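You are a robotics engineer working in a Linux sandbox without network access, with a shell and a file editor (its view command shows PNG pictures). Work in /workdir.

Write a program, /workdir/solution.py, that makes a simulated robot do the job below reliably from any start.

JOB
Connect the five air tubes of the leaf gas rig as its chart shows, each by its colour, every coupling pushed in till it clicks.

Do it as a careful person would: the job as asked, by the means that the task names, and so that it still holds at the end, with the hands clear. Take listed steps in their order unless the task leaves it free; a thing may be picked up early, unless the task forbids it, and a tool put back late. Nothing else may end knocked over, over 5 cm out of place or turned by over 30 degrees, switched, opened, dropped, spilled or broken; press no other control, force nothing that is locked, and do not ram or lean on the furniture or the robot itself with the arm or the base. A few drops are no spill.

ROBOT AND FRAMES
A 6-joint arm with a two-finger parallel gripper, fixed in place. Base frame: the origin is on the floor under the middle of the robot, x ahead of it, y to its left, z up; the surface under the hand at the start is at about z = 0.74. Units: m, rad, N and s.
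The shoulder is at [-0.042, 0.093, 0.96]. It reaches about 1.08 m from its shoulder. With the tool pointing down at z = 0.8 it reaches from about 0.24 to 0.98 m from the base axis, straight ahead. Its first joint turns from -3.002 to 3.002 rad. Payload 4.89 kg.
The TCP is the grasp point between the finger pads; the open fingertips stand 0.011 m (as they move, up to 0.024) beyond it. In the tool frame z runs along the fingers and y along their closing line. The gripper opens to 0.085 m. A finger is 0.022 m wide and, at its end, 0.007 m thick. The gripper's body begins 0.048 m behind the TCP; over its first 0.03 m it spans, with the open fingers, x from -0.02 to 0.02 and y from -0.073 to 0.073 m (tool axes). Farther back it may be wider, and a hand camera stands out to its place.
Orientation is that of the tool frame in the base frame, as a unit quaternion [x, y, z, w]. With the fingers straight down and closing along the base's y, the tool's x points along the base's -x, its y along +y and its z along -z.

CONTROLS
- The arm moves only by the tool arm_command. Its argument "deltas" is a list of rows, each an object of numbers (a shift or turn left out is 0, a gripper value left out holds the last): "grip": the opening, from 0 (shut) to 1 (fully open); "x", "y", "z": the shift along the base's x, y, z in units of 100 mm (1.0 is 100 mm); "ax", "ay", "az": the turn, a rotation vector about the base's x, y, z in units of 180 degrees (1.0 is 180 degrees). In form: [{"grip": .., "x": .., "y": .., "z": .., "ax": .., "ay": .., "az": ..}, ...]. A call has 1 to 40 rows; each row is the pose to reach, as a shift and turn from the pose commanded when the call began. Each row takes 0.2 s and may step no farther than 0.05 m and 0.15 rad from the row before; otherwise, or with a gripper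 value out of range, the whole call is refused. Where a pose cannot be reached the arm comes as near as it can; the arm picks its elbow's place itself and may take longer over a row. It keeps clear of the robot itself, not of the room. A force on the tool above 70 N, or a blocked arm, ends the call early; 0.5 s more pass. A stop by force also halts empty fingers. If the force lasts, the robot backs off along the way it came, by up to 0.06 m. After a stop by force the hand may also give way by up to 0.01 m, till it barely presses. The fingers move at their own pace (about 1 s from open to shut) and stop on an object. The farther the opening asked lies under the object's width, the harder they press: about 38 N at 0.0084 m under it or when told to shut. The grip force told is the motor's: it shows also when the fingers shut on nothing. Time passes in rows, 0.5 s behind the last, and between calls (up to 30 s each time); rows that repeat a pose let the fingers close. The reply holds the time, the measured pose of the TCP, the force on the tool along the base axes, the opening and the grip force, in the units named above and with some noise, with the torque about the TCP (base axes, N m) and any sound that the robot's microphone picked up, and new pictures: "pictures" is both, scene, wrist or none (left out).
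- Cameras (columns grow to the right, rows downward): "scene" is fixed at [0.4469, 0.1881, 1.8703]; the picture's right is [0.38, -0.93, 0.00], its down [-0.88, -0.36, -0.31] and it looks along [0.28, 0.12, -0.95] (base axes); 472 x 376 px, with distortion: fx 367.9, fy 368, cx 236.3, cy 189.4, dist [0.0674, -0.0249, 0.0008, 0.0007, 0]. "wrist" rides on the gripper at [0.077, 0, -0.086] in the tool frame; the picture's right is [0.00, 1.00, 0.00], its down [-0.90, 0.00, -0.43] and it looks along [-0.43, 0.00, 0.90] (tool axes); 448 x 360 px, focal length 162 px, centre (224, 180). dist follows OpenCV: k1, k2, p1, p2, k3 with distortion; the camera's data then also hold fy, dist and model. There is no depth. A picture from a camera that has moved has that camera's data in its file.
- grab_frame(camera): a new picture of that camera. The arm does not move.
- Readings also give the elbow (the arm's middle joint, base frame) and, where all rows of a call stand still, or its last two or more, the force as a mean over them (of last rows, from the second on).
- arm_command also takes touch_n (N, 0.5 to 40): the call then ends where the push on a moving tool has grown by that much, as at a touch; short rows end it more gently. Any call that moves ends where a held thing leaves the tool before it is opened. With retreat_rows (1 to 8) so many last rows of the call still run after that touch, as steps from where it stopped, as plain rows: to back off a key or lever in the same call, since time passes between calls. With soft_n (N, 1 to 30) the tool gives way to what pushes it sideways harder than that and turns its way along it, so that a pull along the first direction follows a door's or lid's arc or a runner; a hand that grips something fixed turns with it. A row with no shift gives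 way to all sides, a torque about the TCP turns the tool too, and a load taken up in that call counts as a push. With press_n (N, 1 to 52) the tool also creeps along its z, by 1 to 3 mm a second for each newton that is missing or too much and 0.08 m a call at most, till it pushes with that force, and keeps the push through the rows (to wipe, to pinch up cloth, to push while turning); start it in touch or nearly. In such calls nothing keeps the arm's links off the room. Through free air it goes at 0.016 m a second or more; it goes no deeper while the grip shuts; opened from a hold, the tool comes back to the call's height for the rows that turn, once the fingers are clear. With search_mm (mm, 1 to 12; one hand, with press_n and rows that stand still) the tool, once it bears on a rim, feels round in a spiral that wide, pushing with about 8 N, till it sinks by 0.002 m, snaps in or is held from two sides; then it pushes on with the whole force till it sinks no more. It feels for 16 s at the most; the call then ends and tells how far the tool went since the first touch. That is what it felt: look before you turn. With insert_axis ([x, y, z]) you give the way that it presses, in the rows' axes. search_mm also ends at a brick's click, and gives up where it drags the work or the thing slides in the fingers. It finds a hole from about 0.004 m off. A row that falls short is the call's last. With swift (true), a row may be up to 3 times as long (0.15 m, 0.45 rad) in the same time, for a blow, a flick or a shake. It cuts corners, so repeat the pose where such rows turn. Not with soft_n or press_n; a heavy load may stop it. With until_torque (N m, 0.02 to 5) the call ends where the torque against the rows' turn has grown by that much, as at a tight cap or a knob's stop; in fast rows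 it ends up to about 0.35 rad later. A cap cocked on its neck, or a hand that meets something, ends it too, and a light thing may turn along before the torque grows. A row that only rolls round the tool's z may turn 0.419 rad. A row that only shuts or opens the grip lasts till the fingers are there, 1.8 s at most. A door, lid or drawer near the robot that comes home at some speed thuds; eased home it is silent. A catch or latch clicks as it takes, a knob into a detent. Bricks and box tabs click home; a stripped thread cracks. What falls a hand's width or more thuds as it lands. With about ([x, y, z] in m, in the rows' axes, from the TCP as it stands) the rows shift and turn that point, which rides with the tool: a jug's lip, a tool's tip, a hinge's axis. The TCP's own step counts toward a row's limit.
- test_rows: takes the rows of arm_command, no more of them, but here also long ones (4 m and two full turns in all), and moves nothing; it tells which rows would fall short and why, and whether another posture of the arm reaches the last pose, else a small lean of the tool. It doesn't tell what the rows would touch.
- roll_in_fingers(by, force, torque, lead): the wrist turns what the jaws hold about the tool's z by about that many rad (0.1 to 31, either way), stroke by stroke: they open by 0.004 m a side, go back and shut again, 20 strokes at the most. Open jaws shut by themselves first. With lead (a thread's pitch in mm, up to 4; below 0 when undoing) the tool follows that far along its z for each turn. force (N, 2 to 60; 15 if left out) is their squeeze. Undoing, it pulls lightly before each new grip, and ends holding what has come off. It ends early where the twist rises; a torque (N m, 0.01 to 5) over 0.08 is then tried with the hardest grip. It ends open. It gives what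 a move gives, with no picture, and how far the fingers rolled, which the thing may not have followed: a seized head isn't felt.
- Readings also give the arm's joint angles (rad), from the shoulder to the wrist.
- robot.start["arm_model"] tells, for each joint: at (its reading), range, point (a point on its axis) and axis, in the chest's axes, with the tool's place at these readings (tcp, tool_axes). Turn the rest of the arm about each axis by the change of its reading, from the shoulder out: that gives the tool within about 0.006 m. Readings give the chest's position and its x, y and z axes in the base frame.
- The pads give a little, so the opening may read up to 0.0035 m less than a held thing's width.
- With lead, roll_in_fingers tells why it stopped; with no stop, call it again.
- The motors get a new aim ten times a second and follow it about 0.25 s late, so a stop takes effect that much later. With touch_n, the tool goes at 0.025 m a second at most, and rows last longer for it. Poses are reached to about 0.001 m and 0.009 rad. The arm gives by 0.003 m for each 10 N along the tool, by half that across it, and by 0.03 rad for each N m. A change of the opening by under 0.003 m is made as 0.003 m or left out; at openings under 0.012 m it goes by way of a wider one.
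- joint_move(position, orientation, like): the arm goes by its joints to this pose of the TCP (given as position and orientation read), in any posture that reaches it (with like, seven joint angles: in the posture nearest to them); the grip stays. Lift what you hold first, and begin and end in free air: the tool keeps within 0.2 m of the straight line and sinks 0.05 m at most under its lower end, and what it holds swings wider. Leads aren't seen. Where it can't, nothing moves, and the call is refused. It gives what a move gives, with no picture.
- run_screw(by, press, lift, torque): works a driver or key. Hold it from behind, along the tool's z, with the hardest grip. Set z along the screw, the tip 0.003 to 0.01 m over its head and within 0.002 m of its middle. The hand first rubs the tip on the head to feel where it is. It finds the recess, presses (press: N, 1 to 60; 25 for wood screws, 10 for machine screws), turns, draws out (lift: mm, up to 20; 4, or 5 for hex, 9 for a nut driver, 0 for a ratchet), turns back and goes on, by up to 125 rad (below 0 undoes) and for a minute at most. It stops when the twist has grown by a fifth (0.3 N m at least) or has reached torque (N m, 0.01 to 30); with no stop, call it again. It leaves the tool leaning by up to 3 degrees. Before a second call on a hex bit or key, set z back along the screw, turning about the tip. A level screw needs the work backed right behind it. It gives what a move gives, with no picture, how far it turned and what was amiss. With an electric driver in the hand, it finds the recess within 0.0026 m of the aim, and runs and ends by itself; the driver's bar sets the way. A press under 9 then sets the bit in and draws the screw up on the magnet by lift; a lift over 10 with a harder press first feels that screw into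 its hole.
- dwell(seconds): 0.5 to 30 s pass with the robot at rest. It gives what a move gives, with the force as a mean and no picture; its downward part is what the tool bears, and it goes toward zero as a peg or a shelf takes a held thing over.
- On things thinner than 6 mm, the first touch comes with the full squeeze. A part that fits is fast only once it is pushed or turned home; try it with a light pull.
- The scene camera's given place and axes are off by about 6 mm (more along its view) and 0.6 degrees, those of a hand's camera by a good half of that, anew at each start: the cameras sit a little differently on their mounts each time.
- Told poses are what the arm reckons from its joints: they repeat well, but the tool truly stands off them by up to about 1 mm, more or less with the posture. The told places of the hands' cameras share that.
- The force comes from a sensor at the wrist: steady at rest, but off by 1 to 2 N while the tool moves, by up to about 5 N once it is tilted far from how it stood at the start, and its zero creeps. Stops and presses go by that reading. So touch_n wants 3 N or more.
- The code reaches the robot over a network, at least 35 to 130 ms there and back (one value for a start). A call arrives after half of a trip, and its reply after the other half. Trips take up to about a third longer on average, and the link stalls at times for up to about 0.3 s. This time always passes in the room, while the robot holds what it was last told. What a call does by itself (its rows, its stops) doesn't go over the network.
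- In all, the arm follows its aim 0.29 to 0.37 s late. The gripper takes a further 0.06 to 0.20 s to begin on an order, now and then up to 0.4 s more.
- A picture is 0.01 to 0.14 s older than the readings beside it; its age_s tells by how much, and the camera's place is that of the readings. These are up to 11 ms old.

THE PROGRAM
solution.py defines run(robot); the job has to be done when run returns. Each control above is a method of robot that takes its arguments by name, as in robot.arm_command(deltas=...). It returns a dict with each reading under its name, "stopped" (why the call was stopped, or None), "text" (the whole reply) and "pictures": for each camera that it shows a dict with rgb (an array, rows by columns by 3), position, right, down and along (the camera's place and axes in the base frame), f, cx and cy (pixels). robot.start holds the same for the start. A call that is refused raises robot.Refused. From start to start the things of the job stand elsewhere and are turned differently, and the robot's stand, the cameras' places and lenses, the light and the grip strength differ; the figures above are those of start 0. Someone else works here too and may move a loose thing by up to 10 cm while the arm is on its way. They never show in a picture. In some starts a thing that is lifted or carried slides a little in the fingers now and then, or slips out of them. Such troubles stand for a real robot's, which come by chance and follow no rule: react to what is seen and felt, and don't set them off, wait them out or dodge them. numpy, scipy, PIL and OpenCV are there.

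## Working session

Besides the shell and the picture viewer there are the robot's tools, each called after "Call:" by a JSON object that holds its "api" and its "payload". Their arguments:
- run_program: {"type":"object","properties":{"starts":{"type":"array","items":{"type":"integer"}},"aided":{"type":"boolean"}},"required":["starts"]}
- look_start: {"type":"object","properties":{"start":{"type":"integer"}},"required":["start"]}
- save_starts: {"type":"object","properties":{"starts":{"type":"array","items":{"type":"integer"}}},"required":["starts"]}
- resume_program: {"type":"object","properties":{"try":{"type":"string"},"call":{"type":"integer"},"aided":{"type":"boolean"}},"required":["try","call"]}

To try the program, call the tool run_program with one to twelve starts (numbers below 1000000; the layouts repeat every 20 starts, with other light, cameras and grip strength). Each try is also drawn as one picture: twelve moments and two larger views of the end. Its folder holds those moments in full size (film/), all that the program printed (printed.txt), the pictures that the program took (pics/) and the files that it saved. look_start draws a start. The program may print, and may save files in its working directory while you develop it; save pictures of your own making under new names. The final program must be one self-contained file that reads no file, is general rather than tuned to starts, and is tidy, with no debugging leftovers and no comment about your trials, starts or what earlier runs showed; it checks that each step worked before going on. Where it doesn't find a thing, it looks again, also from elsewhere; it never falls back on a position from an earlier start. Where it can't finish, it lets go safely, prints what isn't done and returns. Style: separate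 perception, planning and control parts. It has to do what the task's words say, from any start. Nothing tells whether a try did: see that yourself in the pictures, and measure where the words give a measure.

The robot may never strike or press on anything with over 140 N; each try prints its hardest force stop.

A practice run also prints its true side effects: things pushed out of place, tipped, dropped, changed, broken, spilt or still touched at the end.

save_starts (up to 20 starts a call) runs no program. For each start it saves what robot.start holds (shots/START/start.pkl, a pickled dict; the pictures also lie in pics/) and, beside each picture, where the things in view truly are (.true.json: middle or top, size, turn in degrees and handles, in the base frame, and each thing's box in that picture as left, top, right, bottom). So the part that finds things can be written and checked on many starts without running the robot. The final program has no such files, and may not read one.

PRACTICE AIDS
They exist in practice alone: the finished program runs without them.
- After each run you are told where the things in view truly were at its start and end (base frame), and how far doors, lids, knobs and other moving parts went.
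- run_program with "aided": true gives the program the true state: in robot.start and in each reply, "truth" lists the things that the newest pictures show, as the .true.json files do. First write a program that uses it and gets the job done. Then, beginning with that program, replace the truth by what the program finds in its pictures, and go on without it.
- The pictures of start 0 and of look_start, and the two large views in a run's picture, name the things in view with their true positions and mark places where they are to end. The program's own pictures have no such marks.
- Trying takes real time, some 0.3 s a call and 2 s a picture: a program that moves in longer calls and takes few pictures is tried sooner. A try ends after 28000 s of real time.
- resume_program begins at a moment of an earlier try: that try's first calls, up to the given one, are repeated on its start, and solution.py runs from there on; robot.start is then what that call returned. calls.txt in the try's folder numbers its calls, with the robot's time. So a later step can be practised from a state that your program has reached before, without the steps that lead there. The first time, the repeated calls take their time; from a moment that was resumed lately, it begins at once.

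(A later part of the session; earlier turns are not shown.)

View /workdir/v/a.png

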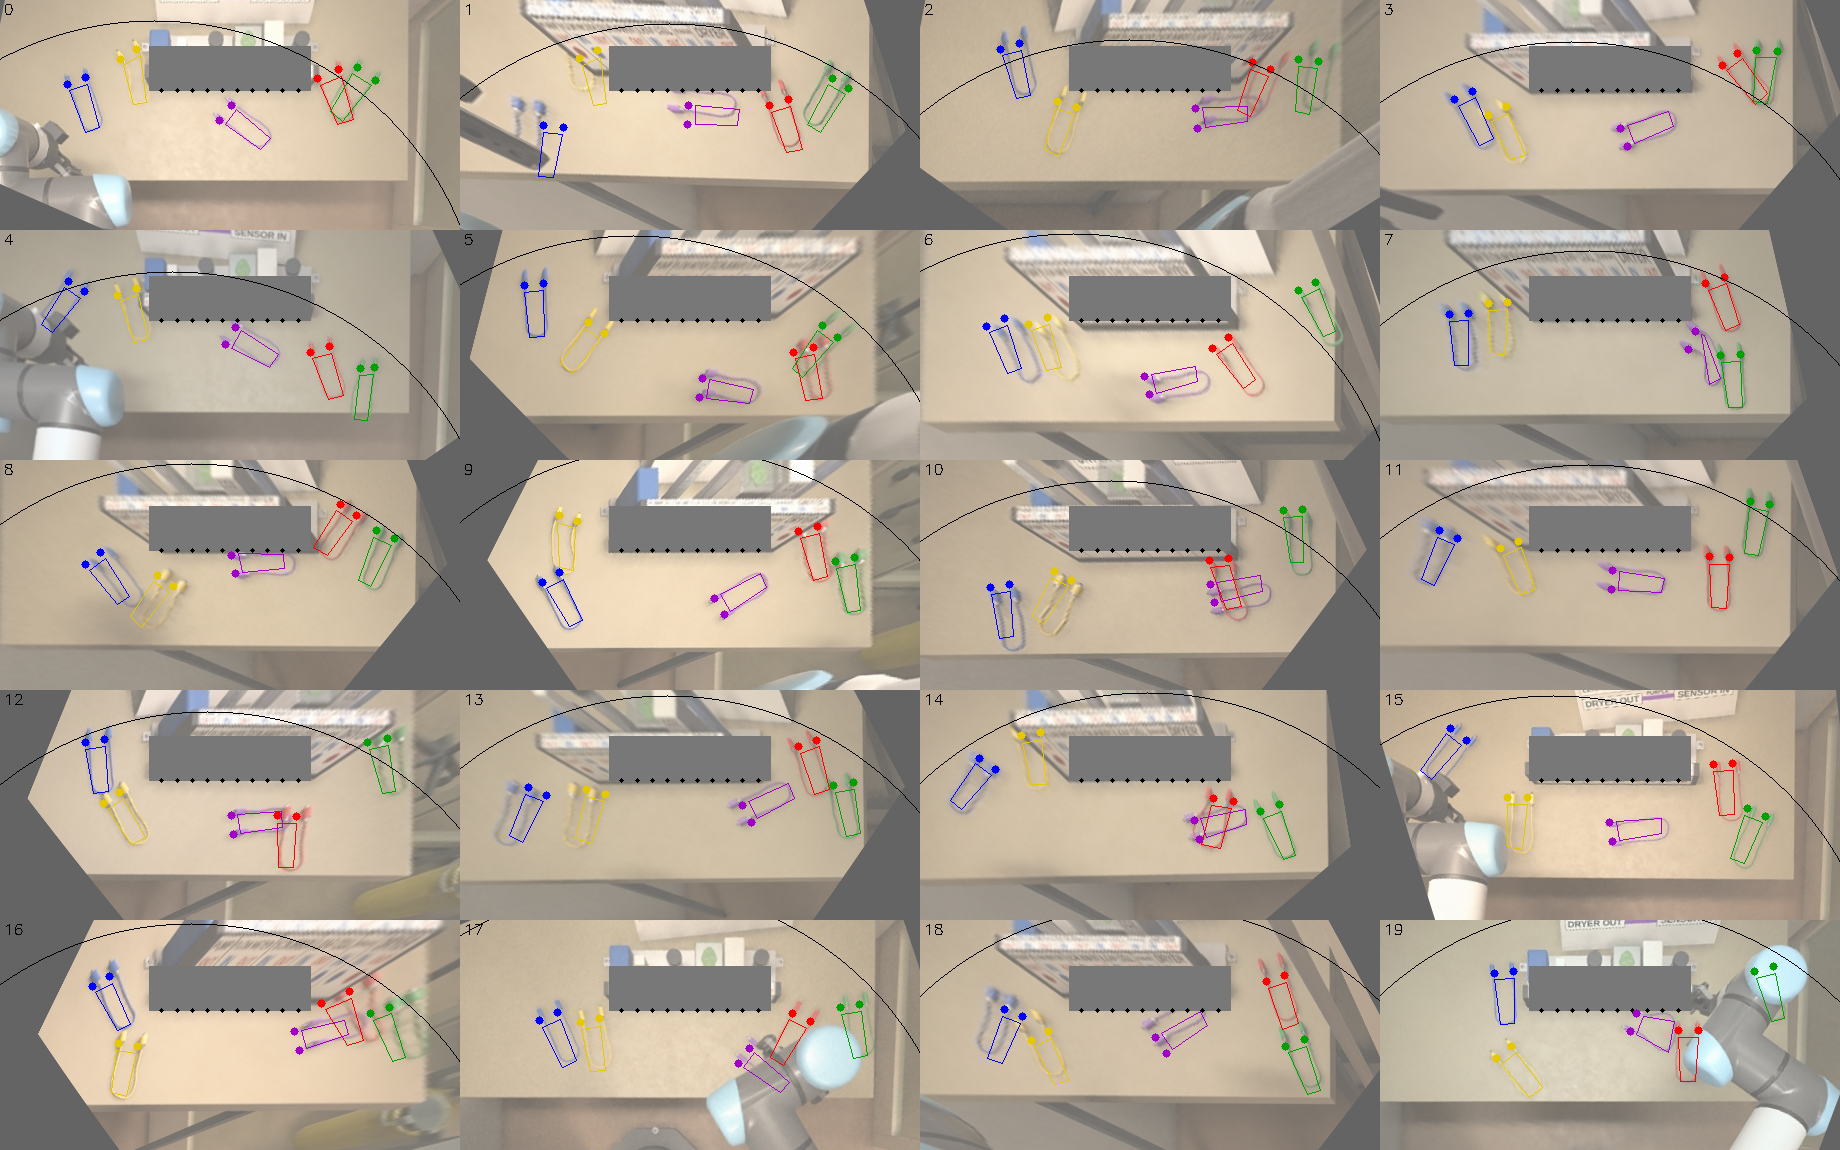

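```bash
cd /workdir && ls -la . src dev runs && cat src/00_head.py src/10_panel.py
```

```text
.:
total 56
drwxr-xr-x  9 agent agent  4096 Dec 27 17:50 .
drwxr-xr-x 22 root  root   4096 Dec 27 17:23 ..
drwxr-xr-x  2 agent agent  4096 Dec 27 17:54 dev
drwxr-xr-x  2 agent agent  4096 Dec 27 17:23 pics
drwxr-xr-x 13 agent agent  4096 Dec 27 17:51 runs
drwxr-xr-x 42 agent agent  4096 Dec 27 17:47 shots
-rw-r--r--  1 agent agent 20276 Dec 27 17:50 solution.py
drwxr-xr-x  2 agent agent  4096 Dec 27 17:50 src
drwxr-xr-x  3 agent agent  4096 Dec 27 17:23 start0
drwxr-xr-x  2 agent agent  4096 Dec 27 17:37 v

dev:
total 40
drwxr-xr-x 2 agent agent 4096 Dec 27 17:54 .
drwxr-xr-x 9 agent agent 4096 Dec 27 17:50 ..
-rw-r--r-- 1 agent agent 1718 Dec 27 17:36 base0.py
-rw-r--r-- 1 agent agent 1785 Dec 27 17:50 collect.py
-rw-r--r-- 1 agent agent 1861 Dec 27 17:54 layouts.py
-rw-r--r-- 1 agent agent  733 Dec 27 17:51 lib.py
-rw-r--r-- 1 agent agent 3332 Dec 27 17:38 m1.py
-rw-r--r-- 1 agent agent  728 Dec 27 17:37 mont.py
-rw-r--r-- 1 agent agent 2515 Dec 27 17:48 p1.py
-rw-r--r-- 1 agent agent 1147 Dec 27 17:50 rec.py

runs:
total 52
drwxr-xr-x 13 agent agent 4096 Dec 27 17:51 .
drwxr-xr-x  9 agent agent 4096 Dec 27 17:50 ..
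drwxr-xr-x  4 agent agent 4096 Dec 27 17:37 002_start0
drwxr-xr-x  4 agent agent 4096 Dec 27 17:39 003_start0
drwxr-xr-x  4 agent agent 4096 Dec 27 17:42 004_start0
drwxr-xr-x  4 agent agent 4096 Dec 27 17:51 006_start0
drwxr-xr-x  4 agent agent 4096 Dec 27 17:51 006_start10
drwxr-xr-x  4 agent agent 4096 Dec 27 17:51 006_start14
drwxr-xr-x  4 agent agent 4096 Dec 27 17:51 006_start16
drwxr-xr-x  4 agent agent 4096 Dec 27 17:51 006_start17
drwxr-xr-x  4 agent agent 4096 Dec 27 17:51 006_start19
drwxr-xr-x  4 agent agent 4096 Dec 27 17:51 006_start2
drwxr-xr-x  4 agent agent 4096 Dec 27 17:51 006_start7

src:
total 28
drwxr-xr-x 2 agent agent 4096 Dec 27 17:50 .
drwxr-xr-x 9 agent agent 4096 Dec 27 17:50 ..
-rw-r--r-- 1 agent agent 3975 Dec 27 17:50 00_head.py
-rw-r--r-- 1 agent agent 6206 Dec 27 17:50 10_panel.py
-rw-r--r-- 1 agent agent 3472 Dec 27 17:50 30_kin.py
-rw-r--r-- 1 agent agent 3691 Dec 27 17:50 50_hand.py
"""Connect the five air tubes of the leaf gas rig.

Perception finds the port panel, calibrates the wrist camera on its rings and measures
the couplings and tubes.  Planning chooses views and grasps that the arm can reach and
that keep clear of the rig.  Control picks each coupling up and pushes it in till it clicks.

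Places are in the rig's frame unless named otherwise: its origin is on the table under the
middle of the panel's face, x points into the panel, y to the left and z up.
"""
from dataclasses import dataclass, replace

import cv2
import numpy as np
from scipy.optimize import least_squares
from scipy.spatial.transform import Rotation

# The rig: its ports from left to right, and what its chart says.
PORTS = ("PUMP OUT", "FLOW METER IN", "FLOW METER OUT", "SCRUBBER IN", "SCRUBBER OUT",
         "LEAF CELL IN", "LEAF CELL OUT", "SENSOR IN", "DRYER IN", "DRYER OUT")
CHART = {"red": ("PUMP OUT", "SCRUBBER IN"),
         "yellow": ("SCRUBBER OUT", "FLOW METER IN"),
         "green": ("FLOW METER OUT", "LEAF CELL IN"),
         "blue": ("LEAF CELL OUT", "DRYER IN"),
         "purple": ("DRYER OUT", "SENSOR IN")}
COLOURS = tuple(CHART)
RED_RING = np.array([name.endswith("OUT") for name in PORTS])

TABLE_Z = 0.74
PORT_PITCH = 0.042
PORT_HEIGHT = 0.040
RING_RADIUS = 0.009
PORT_PLACES = np.array([[0.0, (4.5 - k) * PORT_PITCH, PORT_HEIGHT] for k in range(len(PORTS))])
# Boxes (lower and upper corner) round the panel and round the devices behind it.
RIG_BOXES = np.array([[[0.0, -0.224, 0.0], [0.032, 0.224, 0.090]],
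                      [[0.032, -0.235, 0.0], [0.125, 0.235, 0.135]]])

# A coupling: steel nozzle, coloured sleeve, steel ferrule.
SLEEVE_RADIUS = 0.0065
SLEEVE_LENGTH = 0.025
NOZZLE_LENGTH = 0.0095
TUBE_RADIUS = 0.002

# The hand, in the tool's frame.
MAX_OPENING = 0.085
FINGER_REACH = 0.024
FINGER_HALF_WIDTH = 0.011
CAMERA_IN_TOOL = np.array([0.077, 0.0, -0.086])

UP = np.array([0.0, 0.0, 1.0])


def turn_about(axis, angle):
    return Rotation.from_rotvec(np.asarray(axis, float) * angle).as_matrix()


def level(heading):
    """The level unit vector with this heading."""
    return np.array([np.cos(heading), np.sin(heading), 0.0])


def wrap(angle):
    return (angle + np.pi) % (2 * np.pi) - np.pi


@dataclass(frozen=True)
class Frame:
    """An upright frame, given in the robot's base frame."""
    origin: np.ndarray
    yaw: float

    @property
    def axes(self):
        return turn_about(UP, self.yaw)

    def to_base(self, points):
        return points @ self.axes.T + self.origin

    def from_base(self, points):
        return (points - self.origin) @ self.axes


BASE = Frame(np.zeros(3), 0.0)


@dataclass(frozen=True)
class Pose:
    """A pose of the hand: where its shut fingertips are, and how it is turned.

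    The fingers close across the heading, with the camera behind them.  Tilt swings the
    fingertips forward from straight down, and roll swings them to the left.
    """
    tip: np.ndarray
    heading: float = 0.0
    tilt: float = 0.0
    roll: float = 0.0

    @property
    def axes(self):
        turn = Rotation.from_euler("ZXY", [self.heading, self.roll, -self.tilt])
        return turn.as_matrix() @ np.diag([-1.0, 1.0, -1.0])

    @property
    def tcp(self):
        return self.tip - FINGER_REACH * self.axes[:, 2]

    def shifted(self, shift):
        return replace(self, tip=self.tip + shift)

    def at_height(self, height):
        return replace(self, tip=np.array([self.tip[0], self.tip[1], height]))

    def towards(self, other, part):
        mine = np.r_[self.tip, self.heading, self.tilt, self.roll]
        mixed = mine + part * (np.r_[other.tip, other.heading, other.tilt, other.roll] - mine)
        return Pose(mixed[:3], *mixed[3:])

    @staticmethod
    def of_tool(tcp, axes):
        heading, roll, pitch = Rotation.from_matrix(axes @ np.diag([-1.0, 1.0, -1.0])).as_euler("ZXY")
        return Pose(tcp + FINGER_REACH * axes[:, 2], heading, -pitch, roll)


# ======================================================================================
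# Perception: cameras and the panel
# ======================================================================================

class View:
    """A picture with its camera, placed in a frame.

    The mount is the camera's shift and turn from its told place, in its own axes.
    """

    def __init__(self, picture, frame=BASE, mount=np.zeros(6)):
        self.rgb = np.ascontiguousarray(picture["rgb"])
        told = np.array([picture["right"], picture["down"], picture["along"]], float).T
        self.position = frame.from_base(np.asarray(picture["position"]) + told @ mount[:3])
        self.axes = frame.axes.T @ told @ turn_about(mount[3:], 1.0)
        self.focal = np.array([picture["f"], picture.get("fy", picture["f"])])
        self.centre = np.array([picture["cx"], picture["cy"]]) - 0.5
        self.distortion = picture.get("dist")

    def project(self, points):
        local = (points - self.position) @ self.axes
        flat = local[..., :2] / np.maximum(local[..., 2:], 1e-3)
        if self.distortion is not None:
            k1, k2, p1, p2, k3 = (list(self.distortion) + [0.0])[:5]
            x, y = np.moveaxis(np.clip(flat, -1.2, 1.2), -1, 0)
            r2 = x * x + y * y
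            gain = 1 + r2 * (k1 + r2 * (k2 + r2 * k3))
            flat = np.stack([x * gain + 2 * p1 * x * y + p2 * (r2 + 2 * x * x),
                             y * gain + p1 * (r2 + 2 * y * y) + 2 * p2 * x * y], -1)
        return np.where(local[..., 2:] > 1e-3, flat * self.focal + self.centre, -1e4)

    def sample(self, image, points, outside=0.0):
        """The image's values where an array of points (two or more axes) is seen."""
        pixels = self.project(points).astype(np.float32)
        rows = pixels.reshape(-1, pixels.shape[-2], 2)
        values = cv2.remap(image, rows[..., 0], rows[..., 1], cv2.INTER_LINEAR,
                           borderValue=(outside,) * 4)
        return values.reshape(pixels.shape[:-1] + image.shape[2:])


def grid(xs, ys, zs):
    """All points with these coordinates; axes of length one are dropped."""
    return np.squeeze(np.stack(np.meshgrid(xs, ys, zs, indexing="ij"), -1))


def red_minus_blue(rgb):
    """Near +1 on small red marks and near -1 on small blue ones."""
    log = np.log(cv2.GaussianBlur(rgb.astype(np.float32), (0, 0), 0.6) + 20)

    def stands_out(channel, full):
        ground = cv2.medianBlur(np.clip(channel * 100 + 128, 0, 255).astype(np.uint8), 21)
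        return np.clip((channel - (ground.astype(np.float32) - 128) / 100) / full, 0, 1)

    return stands_out(log[..., 0] - log[..., 1], 0.25) - stands_out(log[..., 2] - log[..., 0], 0.35)


def spot_panel(picture, near=None):
    """Look for the row of red and blue rings.  Gives a score up to 1 and the rig's rough frame."""
    step, margin = 0.005, 40
    middle, span = (np.zeros(3), 1.2) if near is None else (near.origin, 0.35)
    xs, ys = (np.arange(c - span, c + span, step) for c in middle[:2])
    view = View(picture)
    marks = view.sample(red_minus_blue(view.rgb), grid(xs, ys, TABLE_Z + PORT_HEIGHT))
    marks = cv2.GaussianBlur(marks, (0, 0), 0.8) / 0.4
    votes = {red: np.pad(np.where(m > 0, np.tanh(m), m), margin)
             for red, m in ((True, marks), (False, -marks))}
    yaws = np.radians(np.arange(0, 360, 1.5))
    if near is not None:
        yaws = near.yaw + np.radians(np.arange(-15, 15, 0.5))
    best = (-np.inf, None)
    for yaw in yaws:
        sums = {True: 0.0, False: 0.0}
        cells = np.round(PORT_PLACES @ turn_about(UP, yaw).T / step).astype(int) + margin
        for (i, j, _), red in zip(cells, RED_RING):
            sums[red] = sums[red] + votes[red][i:i + len(xs), j:j + len(ys)]
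        score = (np.minimum(sums[True], sums[False]) + (sums[True] + sums[False]) / 4) / 7.5
        i, j = np.unravel_index(score.argmax(), score.shape)
        if score[i, j] > best[0]:
            best = (score[i, j], Frame(np.array([xs[i], ys[j], TABLE_Z]), wrap(yaw)))
    return best


def find_rings(view, slack):
    """Pixels of the ring centres, by port number, up to slack from where the view expects them."""
    step, half = 0.0005, 23
    radius = np.hypot(*np.mgrid[-half:half + 1, -half:half + 1]) * step
    template = np.clip((radius - RING_RADIUS) / 0.002 + 0.5, 0, 1).astype(np.float32)
    reach = int(slack / step) + 8
    offsets = np.arange(-half - reach, half + reach + 1) * step
    grey = view.rgb.astype(np.float32) @ np.float32([0.3, 0.6, 0.1])
    patches = [view.sample(grey, grid(0.0, y + offsets, z + offsets)) for _, y, z in PORT_PLACES]
    matches = np.array([cv2.matchTemplate(p, template, cv2.TM_CCOEFF_NORMED) for p in patches])
    together = (np.clip(matches, 0, 1) ** 4).sum(0)[7:-7, 7:-7]
    ci, cj = np.unravel_index(together.argmax(), together.shape)
    found = {}
    for port, match in enumerate(matches):
        window = match[ci + 1:ci + 14, cj + 1:cj + 14]
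        i, j = np.add(np.unravel_index(window.argmax(), window.shape), (ci + 1, cj + 1))
        if match[i, j] < 0.8 or match[i, j] < match[i - 1:i + 2, j - 1:j + 2].max():
            continue
        fine = [(a - c) / (2 * (a - 2 * b + c) - 1e-9)
                for a, b, c in (match[i - 1:i + 2, j], match[i, j - 1:j + 2])]
        offset = (np.array([i, j]) + fine - reach) * step
        found[port] = view.project(PORT_PLACES[port] + np.r_[0.0, offset])
    return found


def fit_panel(sightings, rig, mount):
    """Fit the rig's frame and the wrist camera's mount to rings seen in several pictures.

    Gives the frame, the mount and the median misfit in pixels.
    """
    def misfit(x):
        frame = Frame(x[:3], x[3])
        return np.concatenate([
            (View(picture, frame, x[4:]).project(PORT_PLACES[list(rings)]) - list(rings.values())).ravel()
            for picture, rings in sightings])

    def cost(x):
        priors = np.r_[(x[2] - TABLE_Z) / 0.003, x[4:7] / 0.004, x[7:] / 0.007]
        return np.r_[misfit(x) / 0.25, priors]

    x = least_squares(cost, np.r_[rig.origin, rig.yaw, mount], loss="soft_l1", x_scale=0.01).x
    return Frame(x[:3], x[3]), x[4:], np.median(np.abs(misfit(x)))
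```

```bash
cd /workdir && cat src/30_kin.py src/50_hand.py dev/rec.py dev/collect.py dev/lib.py dev/layouts.py dev/mont.py
```

```text
# ======================================================================================
# Planning
# ======================================================================================

class Arm:
    """The arm's kinematics, to tell which poses it reaches in the posture that it starts in."""

    def __init__(self, start):
        model = start["arm_model"]
        used = [i for i, (low, high) in enumerate(model["range"]) if high > low]
        chest, chest_axes = np.array(start["chest position"]), np.array(start["chest axes"]).T
        self.rest = np.array(model["at"])[used]
        self.limits = np.array(model["range"])[used]
        self.points = np.array(model["point"])[used] @ chest_axes.T + chest
        axes = np.array(model["axis"])[used] @ chest_axes.T
        self.joint_axes = axes / np.linalg.norm(axes, axis=1, keepdims=True)
        self.crosses = np.array([np.cross(np.eye(3), axis) for axis in self.joint_axes])
        self.tcp = np.array(start["position"])
        self.tool_axes = Rotation.from_quat(start["orientation"]).as_matrix()
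        self.rest_heading = Pose.of_tool(self.tcp, self.tool_axes).heading

    def bearing(self, point):
        """The first joint's angle that brings the upright hand over a point of the base frame."""
        aside = (self.tcp - self.points[0]) @ self.joint_axes[1]
        way = (point - self.points[0])[:2]
        return np.arctan2(way[1], way[0]) - np.arcsin(aside / max(np.linalg.norm(way), 0.2))

    def last_joint(self, pose, frame):
        """About where the last joint stands, without folding its angle into one turn."""
        swing = self.bearing(frame.to_base(pose.tip)) - self.bearing(self.tcp)
        return self.rest[-1] + swing - (pose.heading + frame.yaw - self.rest_heading)

    def unwound(self, pose, frame):
        """The same pose, with the heading taken in the turn that the last joint can reach."""
        angle = self.last_joint(pose, frame)
        return replace(pose, heading=pose.heading + angle - wrap(angle))

    def forward(self, joints):
        turn, shift, points, axes = np.eye(3), np.zeros(3), [], []
        for angle, point, axis, cross in zip(joints - self.rest, self.points, self.joint_axes, self.crosses):
            points.append(turn @ point + shift)
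            axes.append(turn @ axis)
            turn = turn @ (np.eye(3) + np.sin(angle) * cross + (1 - np.cos(angle)) * cross @ cross)
            shift = points[-1] - turn @ point
        tcp, axes = turn @ self.tcp + shift, np.array(axes)
        return tcp, turn @ self.tool_axes, np.c_[np.cross(axes, tcp - points), axes].T

    def reaches(self, pose, frame, least_elbow=0.30):
        target, target_axes = frame.to_base(pose.tcp), frame.axes @ pose.axes
        joints = self.rest.copy()
        joints[0] += self.bearing(target) - self.bearing(self.tcp)
        joints[-1] = self.last_joint(pose, frame)
        for _ in range(25):
            tcp, axes, jacobian = self.forward(joints)
            error = np.r_[target - tcp, Rotation.from_matrix(target_axes @ axes.T).as_rotvec()]
            if np.abs(error).max() < 5e-4:
                inside = (joints > self.limits[:, 0] + 0.06) & (joints < self.limits[:, 1] - 0.06)
                return bool(inside.all() and least_elbow < joints[2] < 2.6)
            step = np.linalg.solve(jacobian.T @ jacobian + 1e-4 * np.eye(6), jacobian.T @ error)
            joints += step * min(1.0, 0.5 / np.abs(step).max())
        return False


# ======================================================================================
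# Control
# ======================================================================================

class Hand:
    """Moves the hand along straight lines and keeps track of the pose that is commanded."""

    def __init__(self, robot, arm):
        self.robot, self.arm = robot, arm
        self.frame = BASE
        self.reply = robot.start
        self.pose = self.measured(self.arm.rest_heading)

    def measured(self, near_heading=None):
        axes = self.frame.axes.T @ Rotation.from_quat(self.reply["orientation"]).as_matrix()
        pose = Pose.of_tool(self.frame.from_base(np.array(self.reply["position"])), axes)
        near = self.pose.heading if near_heading is None else near_heading
        return replace(pose, heading=near + wrap(pose.heading - near))

    def use_frame(self, frame):
        self.pose = replace(self.pose, tip=frame.from_base(self.frame.to_base(self.pose.tip)),
                            heading=self.pose.heading + self.frame.yaw - frame.yaw)
        self.frame = frame

    @property
    def opening(self):
        return self.reply["grip_width"]

    @property
    def force(self):
        return np.array(self.reply.get("mean force") or self.reply["force"]) @ self.frame.axes

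    def row(self, pose, opening):
        shift = self.frame.axes @ (pose.tcp - self.pose.tcp) * 10
        turn = self.frame.axes @ Rotation.from_matrix(pose.axes @ self.pose.axes.T).as_rotvec() / np.pi
        row = dict(zip(("x", "y", "z", "ax", "ay", "az"), np.r_[shift, turn].tolist()))
        if opening is not None:
            row["grip"] = opening / MAX_OPENING
        return row

    def line(self, start, end, speed):
        """One pose for each row from start to end, easing in and out."""
        turn = np.linalg.norm([end.heading - start.heading, end.tilt - start.tilt, end.roll - start.roll])
        length = np.linalg.norm(end.tip - start.tip) + FINGER_REACH * turn
        rows = max(length / (0.2 * speed), turn / 0.12)
        if rows <= 1:
            return [end]
        count = int(np.ceil(rows)) + 2
        pace = np.minimum(np.minimum(np.arange(1, count + 1), np.arange(count, 0, -1)), 3)
        return [start.towards(end, part) for part in np.cumsum(pace) / pace.sum()]

    def move(self, *waypoints, speed=0.2, opening=None, rest=0, pictures=None, **options):
        """Go through the waypoints, then stand for some rows.  Tells whether nothing stopped it."""
        path = []
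        for pose in waypoints:
            path += self.line(path[-1] if path else self.pose, pose, speed)
        path += [path[-1] if path else self.pose] * rest
        while path:
            count = 1
            while count < min(len(path), 40) and abs(path[count].heading - self.pose.heading) < 2.6:
                count += 1
            part, path = path[:count], path[count:]
            if pictures and not path:
                options["pictures"] = pictures
            self.reply = self.robot.arm_command(deltas=[self.row(p, opening) for p in part], **options)
            if self.reply["stopped"]:
                self.pose = self.measured(self.pose.towards(part[-1], 0.5).heading)
                return False
            self.pose = part[-1]
        if rest and not options.keys() - {"pictures"} and np.linalg.norm(self.force) < 3:
            self.pose = self.pose.towards(self.measured(), 0.5)
        return True

    def picture(self, camera="wrist"):
        pictures = self.reply.get("pictures") or {}
        if camera not in pictures:
            pictures = self.robot.grab_frame(camera=camera)["pictures"]
        return pictures[camera]




# ---- development recorder ----
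import pickle as _pk, traceback as _tb
class _Rec:
    def __init__(s, robot):
        s._r=robot; s.start=robot.start; s.Refused=robot.Refused; s.log=[('start',{},robot.start)]; s.n=0
    def __getattr__(s, name):
        fn=getattr(s._r,name)
        def call(**kw):
            rep=fn(**kw); s.n+=1
            k={a:b for a,b in kw.items() if a!='deltas'}
            s.log.append((name,k,rep))
            if rep.get('stopped') or rep.get('heard'): print(f'   [call {s.n} t={rep.get("t")}] stopped:',(rep.get('stopped') or '')[:110],'| heard:',rep.get('heard'))
            return rep
        return call
_NOTES=[]
_REC=[None]
def note(tag,**kw):
    _NOTES.append((tag,len(_REC[0].log)-1,kw))
_run=run
def run(robot):
    r=_Rec(robot); _REC[0]=r
    try: _run(r)
    finally:
        _pk.dump((r.log,_plain(_NOTES)),open('log.pkl','wb'))
def _plain(x):
    if isinstance(x,(list,tuple)): return [_plain(a) for a in x]
    if isinstance(x,dict): return {k:_plain(v) for k,v in x.items()}
    if hasattr(x,'__dataclass_fields__'): return {k:_plain(getattr(x,k)) for k in x.__dataclass_fields__}
    return x
def run(robot):
    arm=Arm(robot.start); hand=Hand(robot,arm)
    sc,rig=spot_panel(robot.start['pictures']['scene']); print('coarse',sc,rig)
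    hand.use_frame(rig); R=np.radians
    hand.move(Pose(np.array([-0.15,0,0.20]),0,R(30)),rest=2,pictures='wrist')
    pic=hand.picture(); sc,rig=spot_panel(pic,rig); print('near',sc,rig)
    mount=np.zeros(6); rings=find_rings(View(pic,rig),0.03); S=[(pic,rings)]
    rig,mount,e=fit_panel(S,rig,mount); print(len(rings),rig,mount.round(4),e)
    for x,y,z,h,t in [(-0.09,0.10,0.08,-35,35),(-0.06,0.10,0.07,0,18),(-0.07,0.0,0.12,40,0),(-0.07,0.0,0.12,-40,0),(-0.06,-0.10,0.07,0,18),(-0.09,-0.10,0.08,35,35)]:
        hand.use_frame(rig); p=Pose(np.array([x,y,z]),R(h),R(t)); assert arm.reaches(p,rig)
        hand.move(p,rest=2,pictures='wrist'); pic=hand.picture()
        rings=find_rings(View(pic,rig,mount),0.008); S.append((pic,rings))
        rig,mount,e=fit_panel(S,rig,mount); print(list(rings),rig.origin.round(4),round(np.degrees(rig.yaw),2),mount.round(4),round(e,3))
    hand.use_frame(rig); note('cal',rig=rig,mount=mount)
    truth={}
    for y in (-0.25,0.25):
        p=Pose(np.array([-0.08,y,0.28]),0,0)
        while not arm.reaches(p,rig): p=p.shifted(np.array([-0.01,0.01,0]))
        hand.move(p,rest=2,pictures='wrist'); note('survey')
        for t in hand.reply['truth']:
            if t['name'].endswith('tube'): truth[t['name']]=rig.from_base(np.array(t['centre']))
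    for name in ('yellow tube','purple tube','red tube'):
        c=truth[name]
        for dy in (0.05,-0.05):
            p=Pose(np.array([c[0]+0.06,c[1]+dy,0.13 if c[0]<-0.06 else 0.15]),0,0)
            while not arm.reaches(p,rig): p=p.shifted(np.array([-0.01,0.01,0]))
            hand.move(p,rest=2,pictures='wrist'); note('top',name=name)
import sys,glob,pickle,numpy as np,cv2
sys.path.insert(0,'/workdir/dev')
from mont import mont
src=''.join(open(f).read() for f in sorted(glob.glob('/workdir/src/*.py')))
exec(compile(src,'src','exec'))
def note(*a,**k): pass
def load(d):
    log,notes=pickle.load(open(d+'/log.pkl','rb'))
    cal=[n for n in notes if n[0]=='cal'][-1][2]
    return log,notes,Frame(**cal['rig']),cal['mount']
def wrist(log,i):
    while 'wrist' not in (log[i][2].get('pictures') or {}): i-=1
    return log[i][2]['pictures']['wrist']
def truth(log,i,rig):
    out=[]
    for t in log[i][2].get('truth',[]):
        if 'coupling' in t['name']: out.append((t['name'].split()[0],rig.from_base(np.array(t['centre'])),t['yaw'],t['tilt']))
    return out
import sys; sys.path.insert(0,'/workdir/dev')
from lib import *
import json
C={0:(.722,.367),1:(.62,.48),2:(.65,.51),3:(.69,.478),4:(.727,.442),5:(.655,.375),6:(.69,.33),7:(.615,.474),8:(.615,.405),9:(.545,.41),10:(.65,.438),11:(.585,.44),12:(.62,.47),13:(.59,.44),14:(.544,.474),15:(.655,.372),16:(.615,.404),17:(.579,.297),18:(.51,.44),19:(.51,.438)}
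if __name__=='__main__':
  ims=[]; col=dict(red=(0,0,255),yellow=(0,200,230),green=(0,160,0),blue=(255,0,0),purple=(200,0,160))
  for i in range(20):
    rig=Frame(np.r_[C[i],.74],np.pi/4); im=np.full((230,460,3),255,np.uint8)
    px=lambda p:(int(230-p[1]*360),int(90-p[0]*360))
    cv2.rectangle(im,px((0,.224)),px((.12,-.224)),(120,120,120),-1)
    for p in PORT_PLACES: cv2.circle(im,px(p),2,(0,0,0),-1)
    seen={}
    for k in (i,i+20):
      for cam in ('scene','wrist'):
        for t in json.load(open(f'shots/{k}/pics/000_{cam}.true.json'))['things']: seen[(t['name'],tuple(t['centre']))]=t
    for t in seen.values():
        c=col.get(t['name'].split()[0])
        if c is None: print(i,rig.from_base(np.array(t['centre'])).round(2),t['size'],t['yaw']); continue
        if 'tube' in t['name']:
            P=[px(rig.from_base(np.array(q))) for q in t['corners']]; cv2.polylines(im,[np.array(P)],True,c,1)
        else: cv2.circle(im,px(rig.from_base(np.array(t['centre']))),4,c,-1)
    cv2.circle(im,px(rig.from_base(np.array([.06,0,0]))),int(.92*360),(0,0,0),1)
    # table front edge from wrist picture
    s=pickle.load(open(f'shots/{i}/start.pkl','rb')); v=View(s['pictures']['scene'],rig)
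    yy,xx=np.meshgrid((230-np.arange(460))/360,(90-np.arange(230))/360)
    bg=v.sample(v.rgb,np.stack([xx,yy,0*xx],-1))[...,::-1]
    im=np.where((im==255).all(-1,keepdims=True),(bg*.6+100).astype(np.uint8),im)
    cv2.putText(im,str(i),(3,14),0,.5,(0,0,0)); ims.append(im)
  mont(ims,'v/a.png',4,1)
import sys,cv2,numpy as np
def mont(files,out,cols=3,sc=1.5):
    ims=[]
    for f in files:
        im=cv2.imread(f) if isinstance(f,str) else f
        im=cv2.resize(im,None,fx=sc,fy=sc,interpolation=cv2.INTER_CUBIC)
        if isinstance(f,str): cv2.putText(im,f.split('/')[-1][:-4],(4,14),0,0.5,(255,255,255),1)
        ims.append(im)
    H=max(i.shape[0] for i in ims);W=max(i.shape[1] for i in ims)
    ims=[cv2.copyMakeBorder(i,0,H-i.shape[0],0,W-i.shape[1],0) for i in ims]
    while len(ims)%cols: ims.append(np.zeros_like(ims[0]))
    cv2.imwrite(out,np.vstack([np.hstack(ims[i:i+cols]) for i in range(0,len(ims),cols)]))
if __name__=='__main__':
    mont(sys.argv[4:],sys.argv[1],int(sys.argv[2]),float(sys.argv[3]))
```

View /workdir/v/a.png

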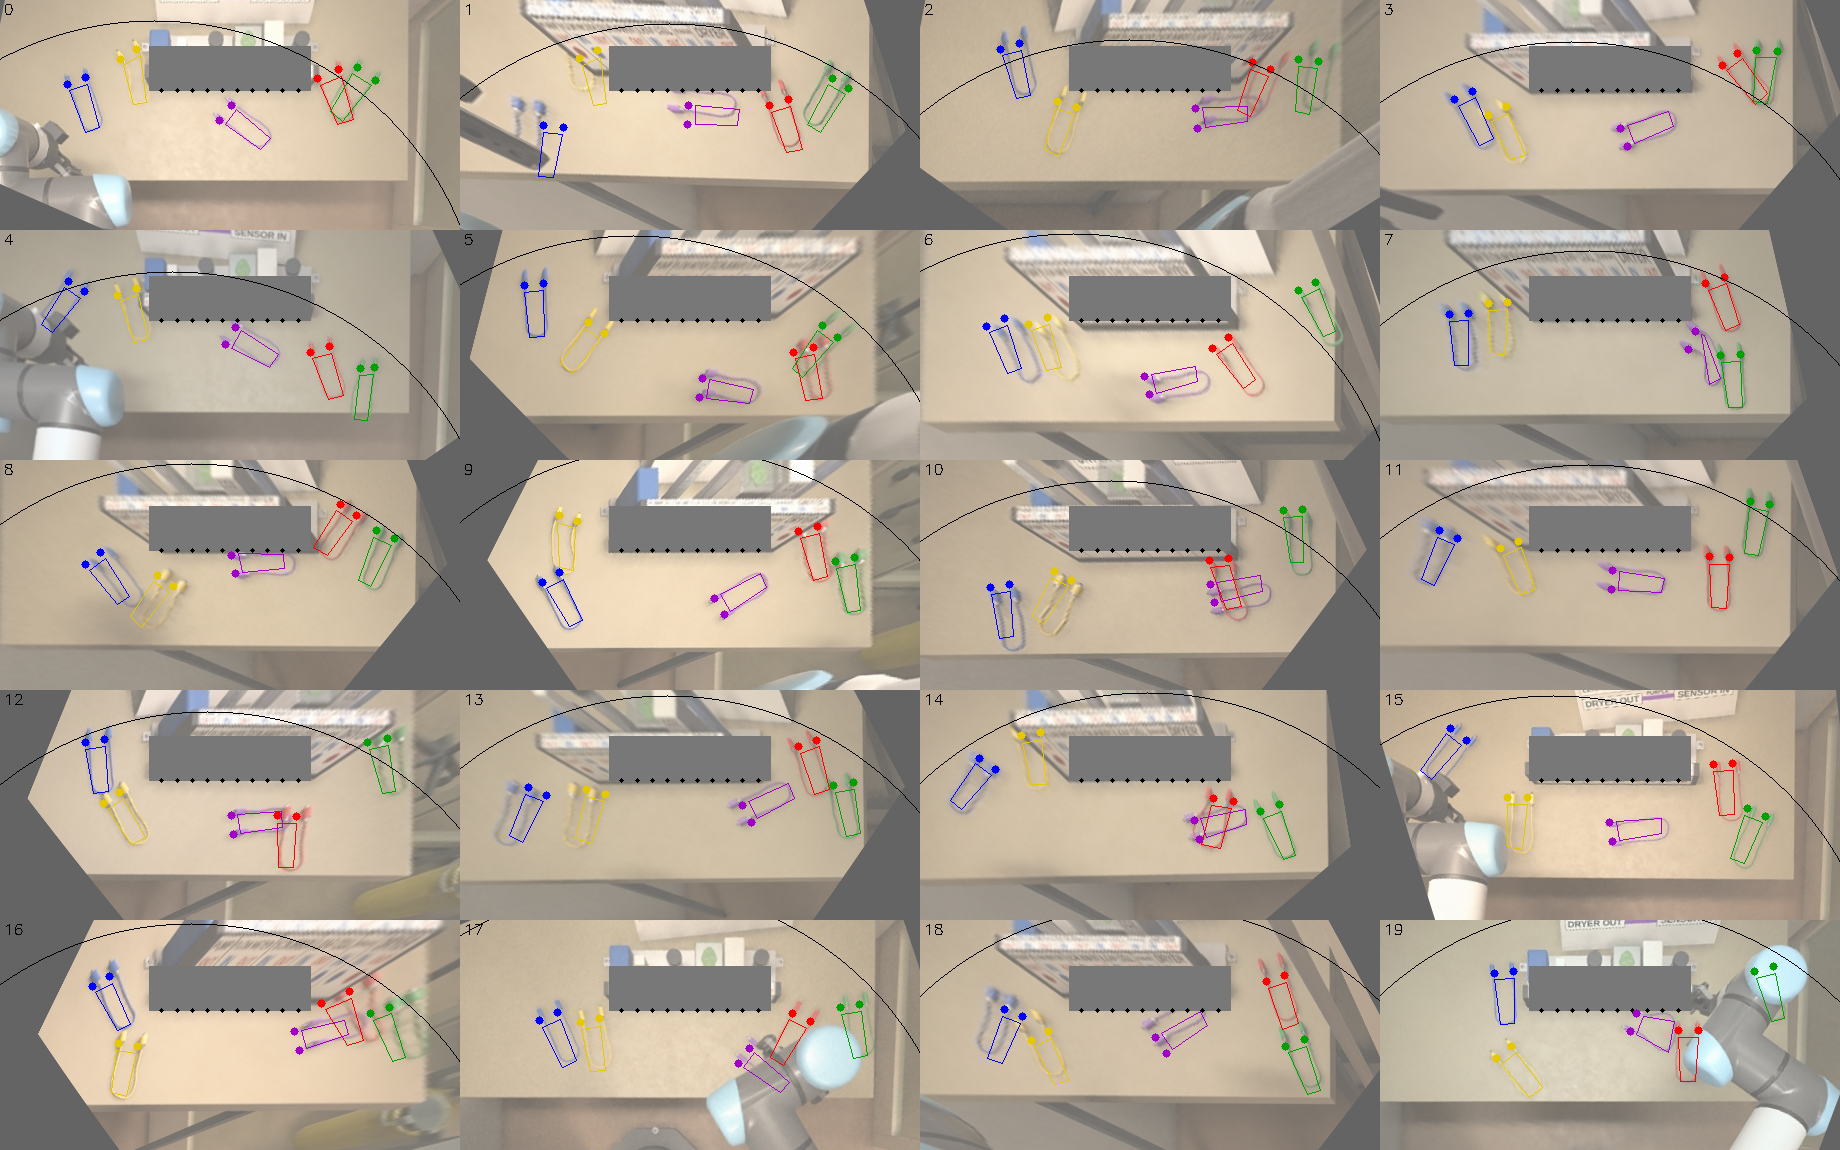

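```bash
cd /workdir && ls runs/006_start2/pics runs/004_start0/film && python3 dev/mont.py v/b.png 4 1 $(ls runs/006_start2/pics/*wrist.png | tail -8) $(ls runs/006_start16/pics/*wrist.png | tail -8)
```

```text
runs/004_start0/film:
00_0s.png
01_13s.png
02_16s.png
03_24s.png
04_36s.png
05_47s.png
06_53s.png
07_64s.png
08_76s.png
09_87s.png
10_88s.png
11_90s.png

runs/006_start2/pics:
000_scene.json
000_scene.png
000_wrist.json
000_wrist.png
001_wrist.json
001_wrist.png
002_wrist.json
002_wrist.png
004_wrist.json
004_wrist.png
005_wrist.json
005_wrist.png
007_wrist.json
007_wrist.png
008_wrist.json
008_wrist.png
010_wrist.json
010_wrist.png
011_wrist.json
011_wrist.png
013_wrist.json
013_wrist.png
014_wrist.json
014_wrist.png
016_wrist.json
016_wrist.png
017_wrist.json
017_wrist.png
019_wrist.json
019_wrist.png
020_wrist.json
020_wrist.png
021_wrist.json
021_wrist.png
```

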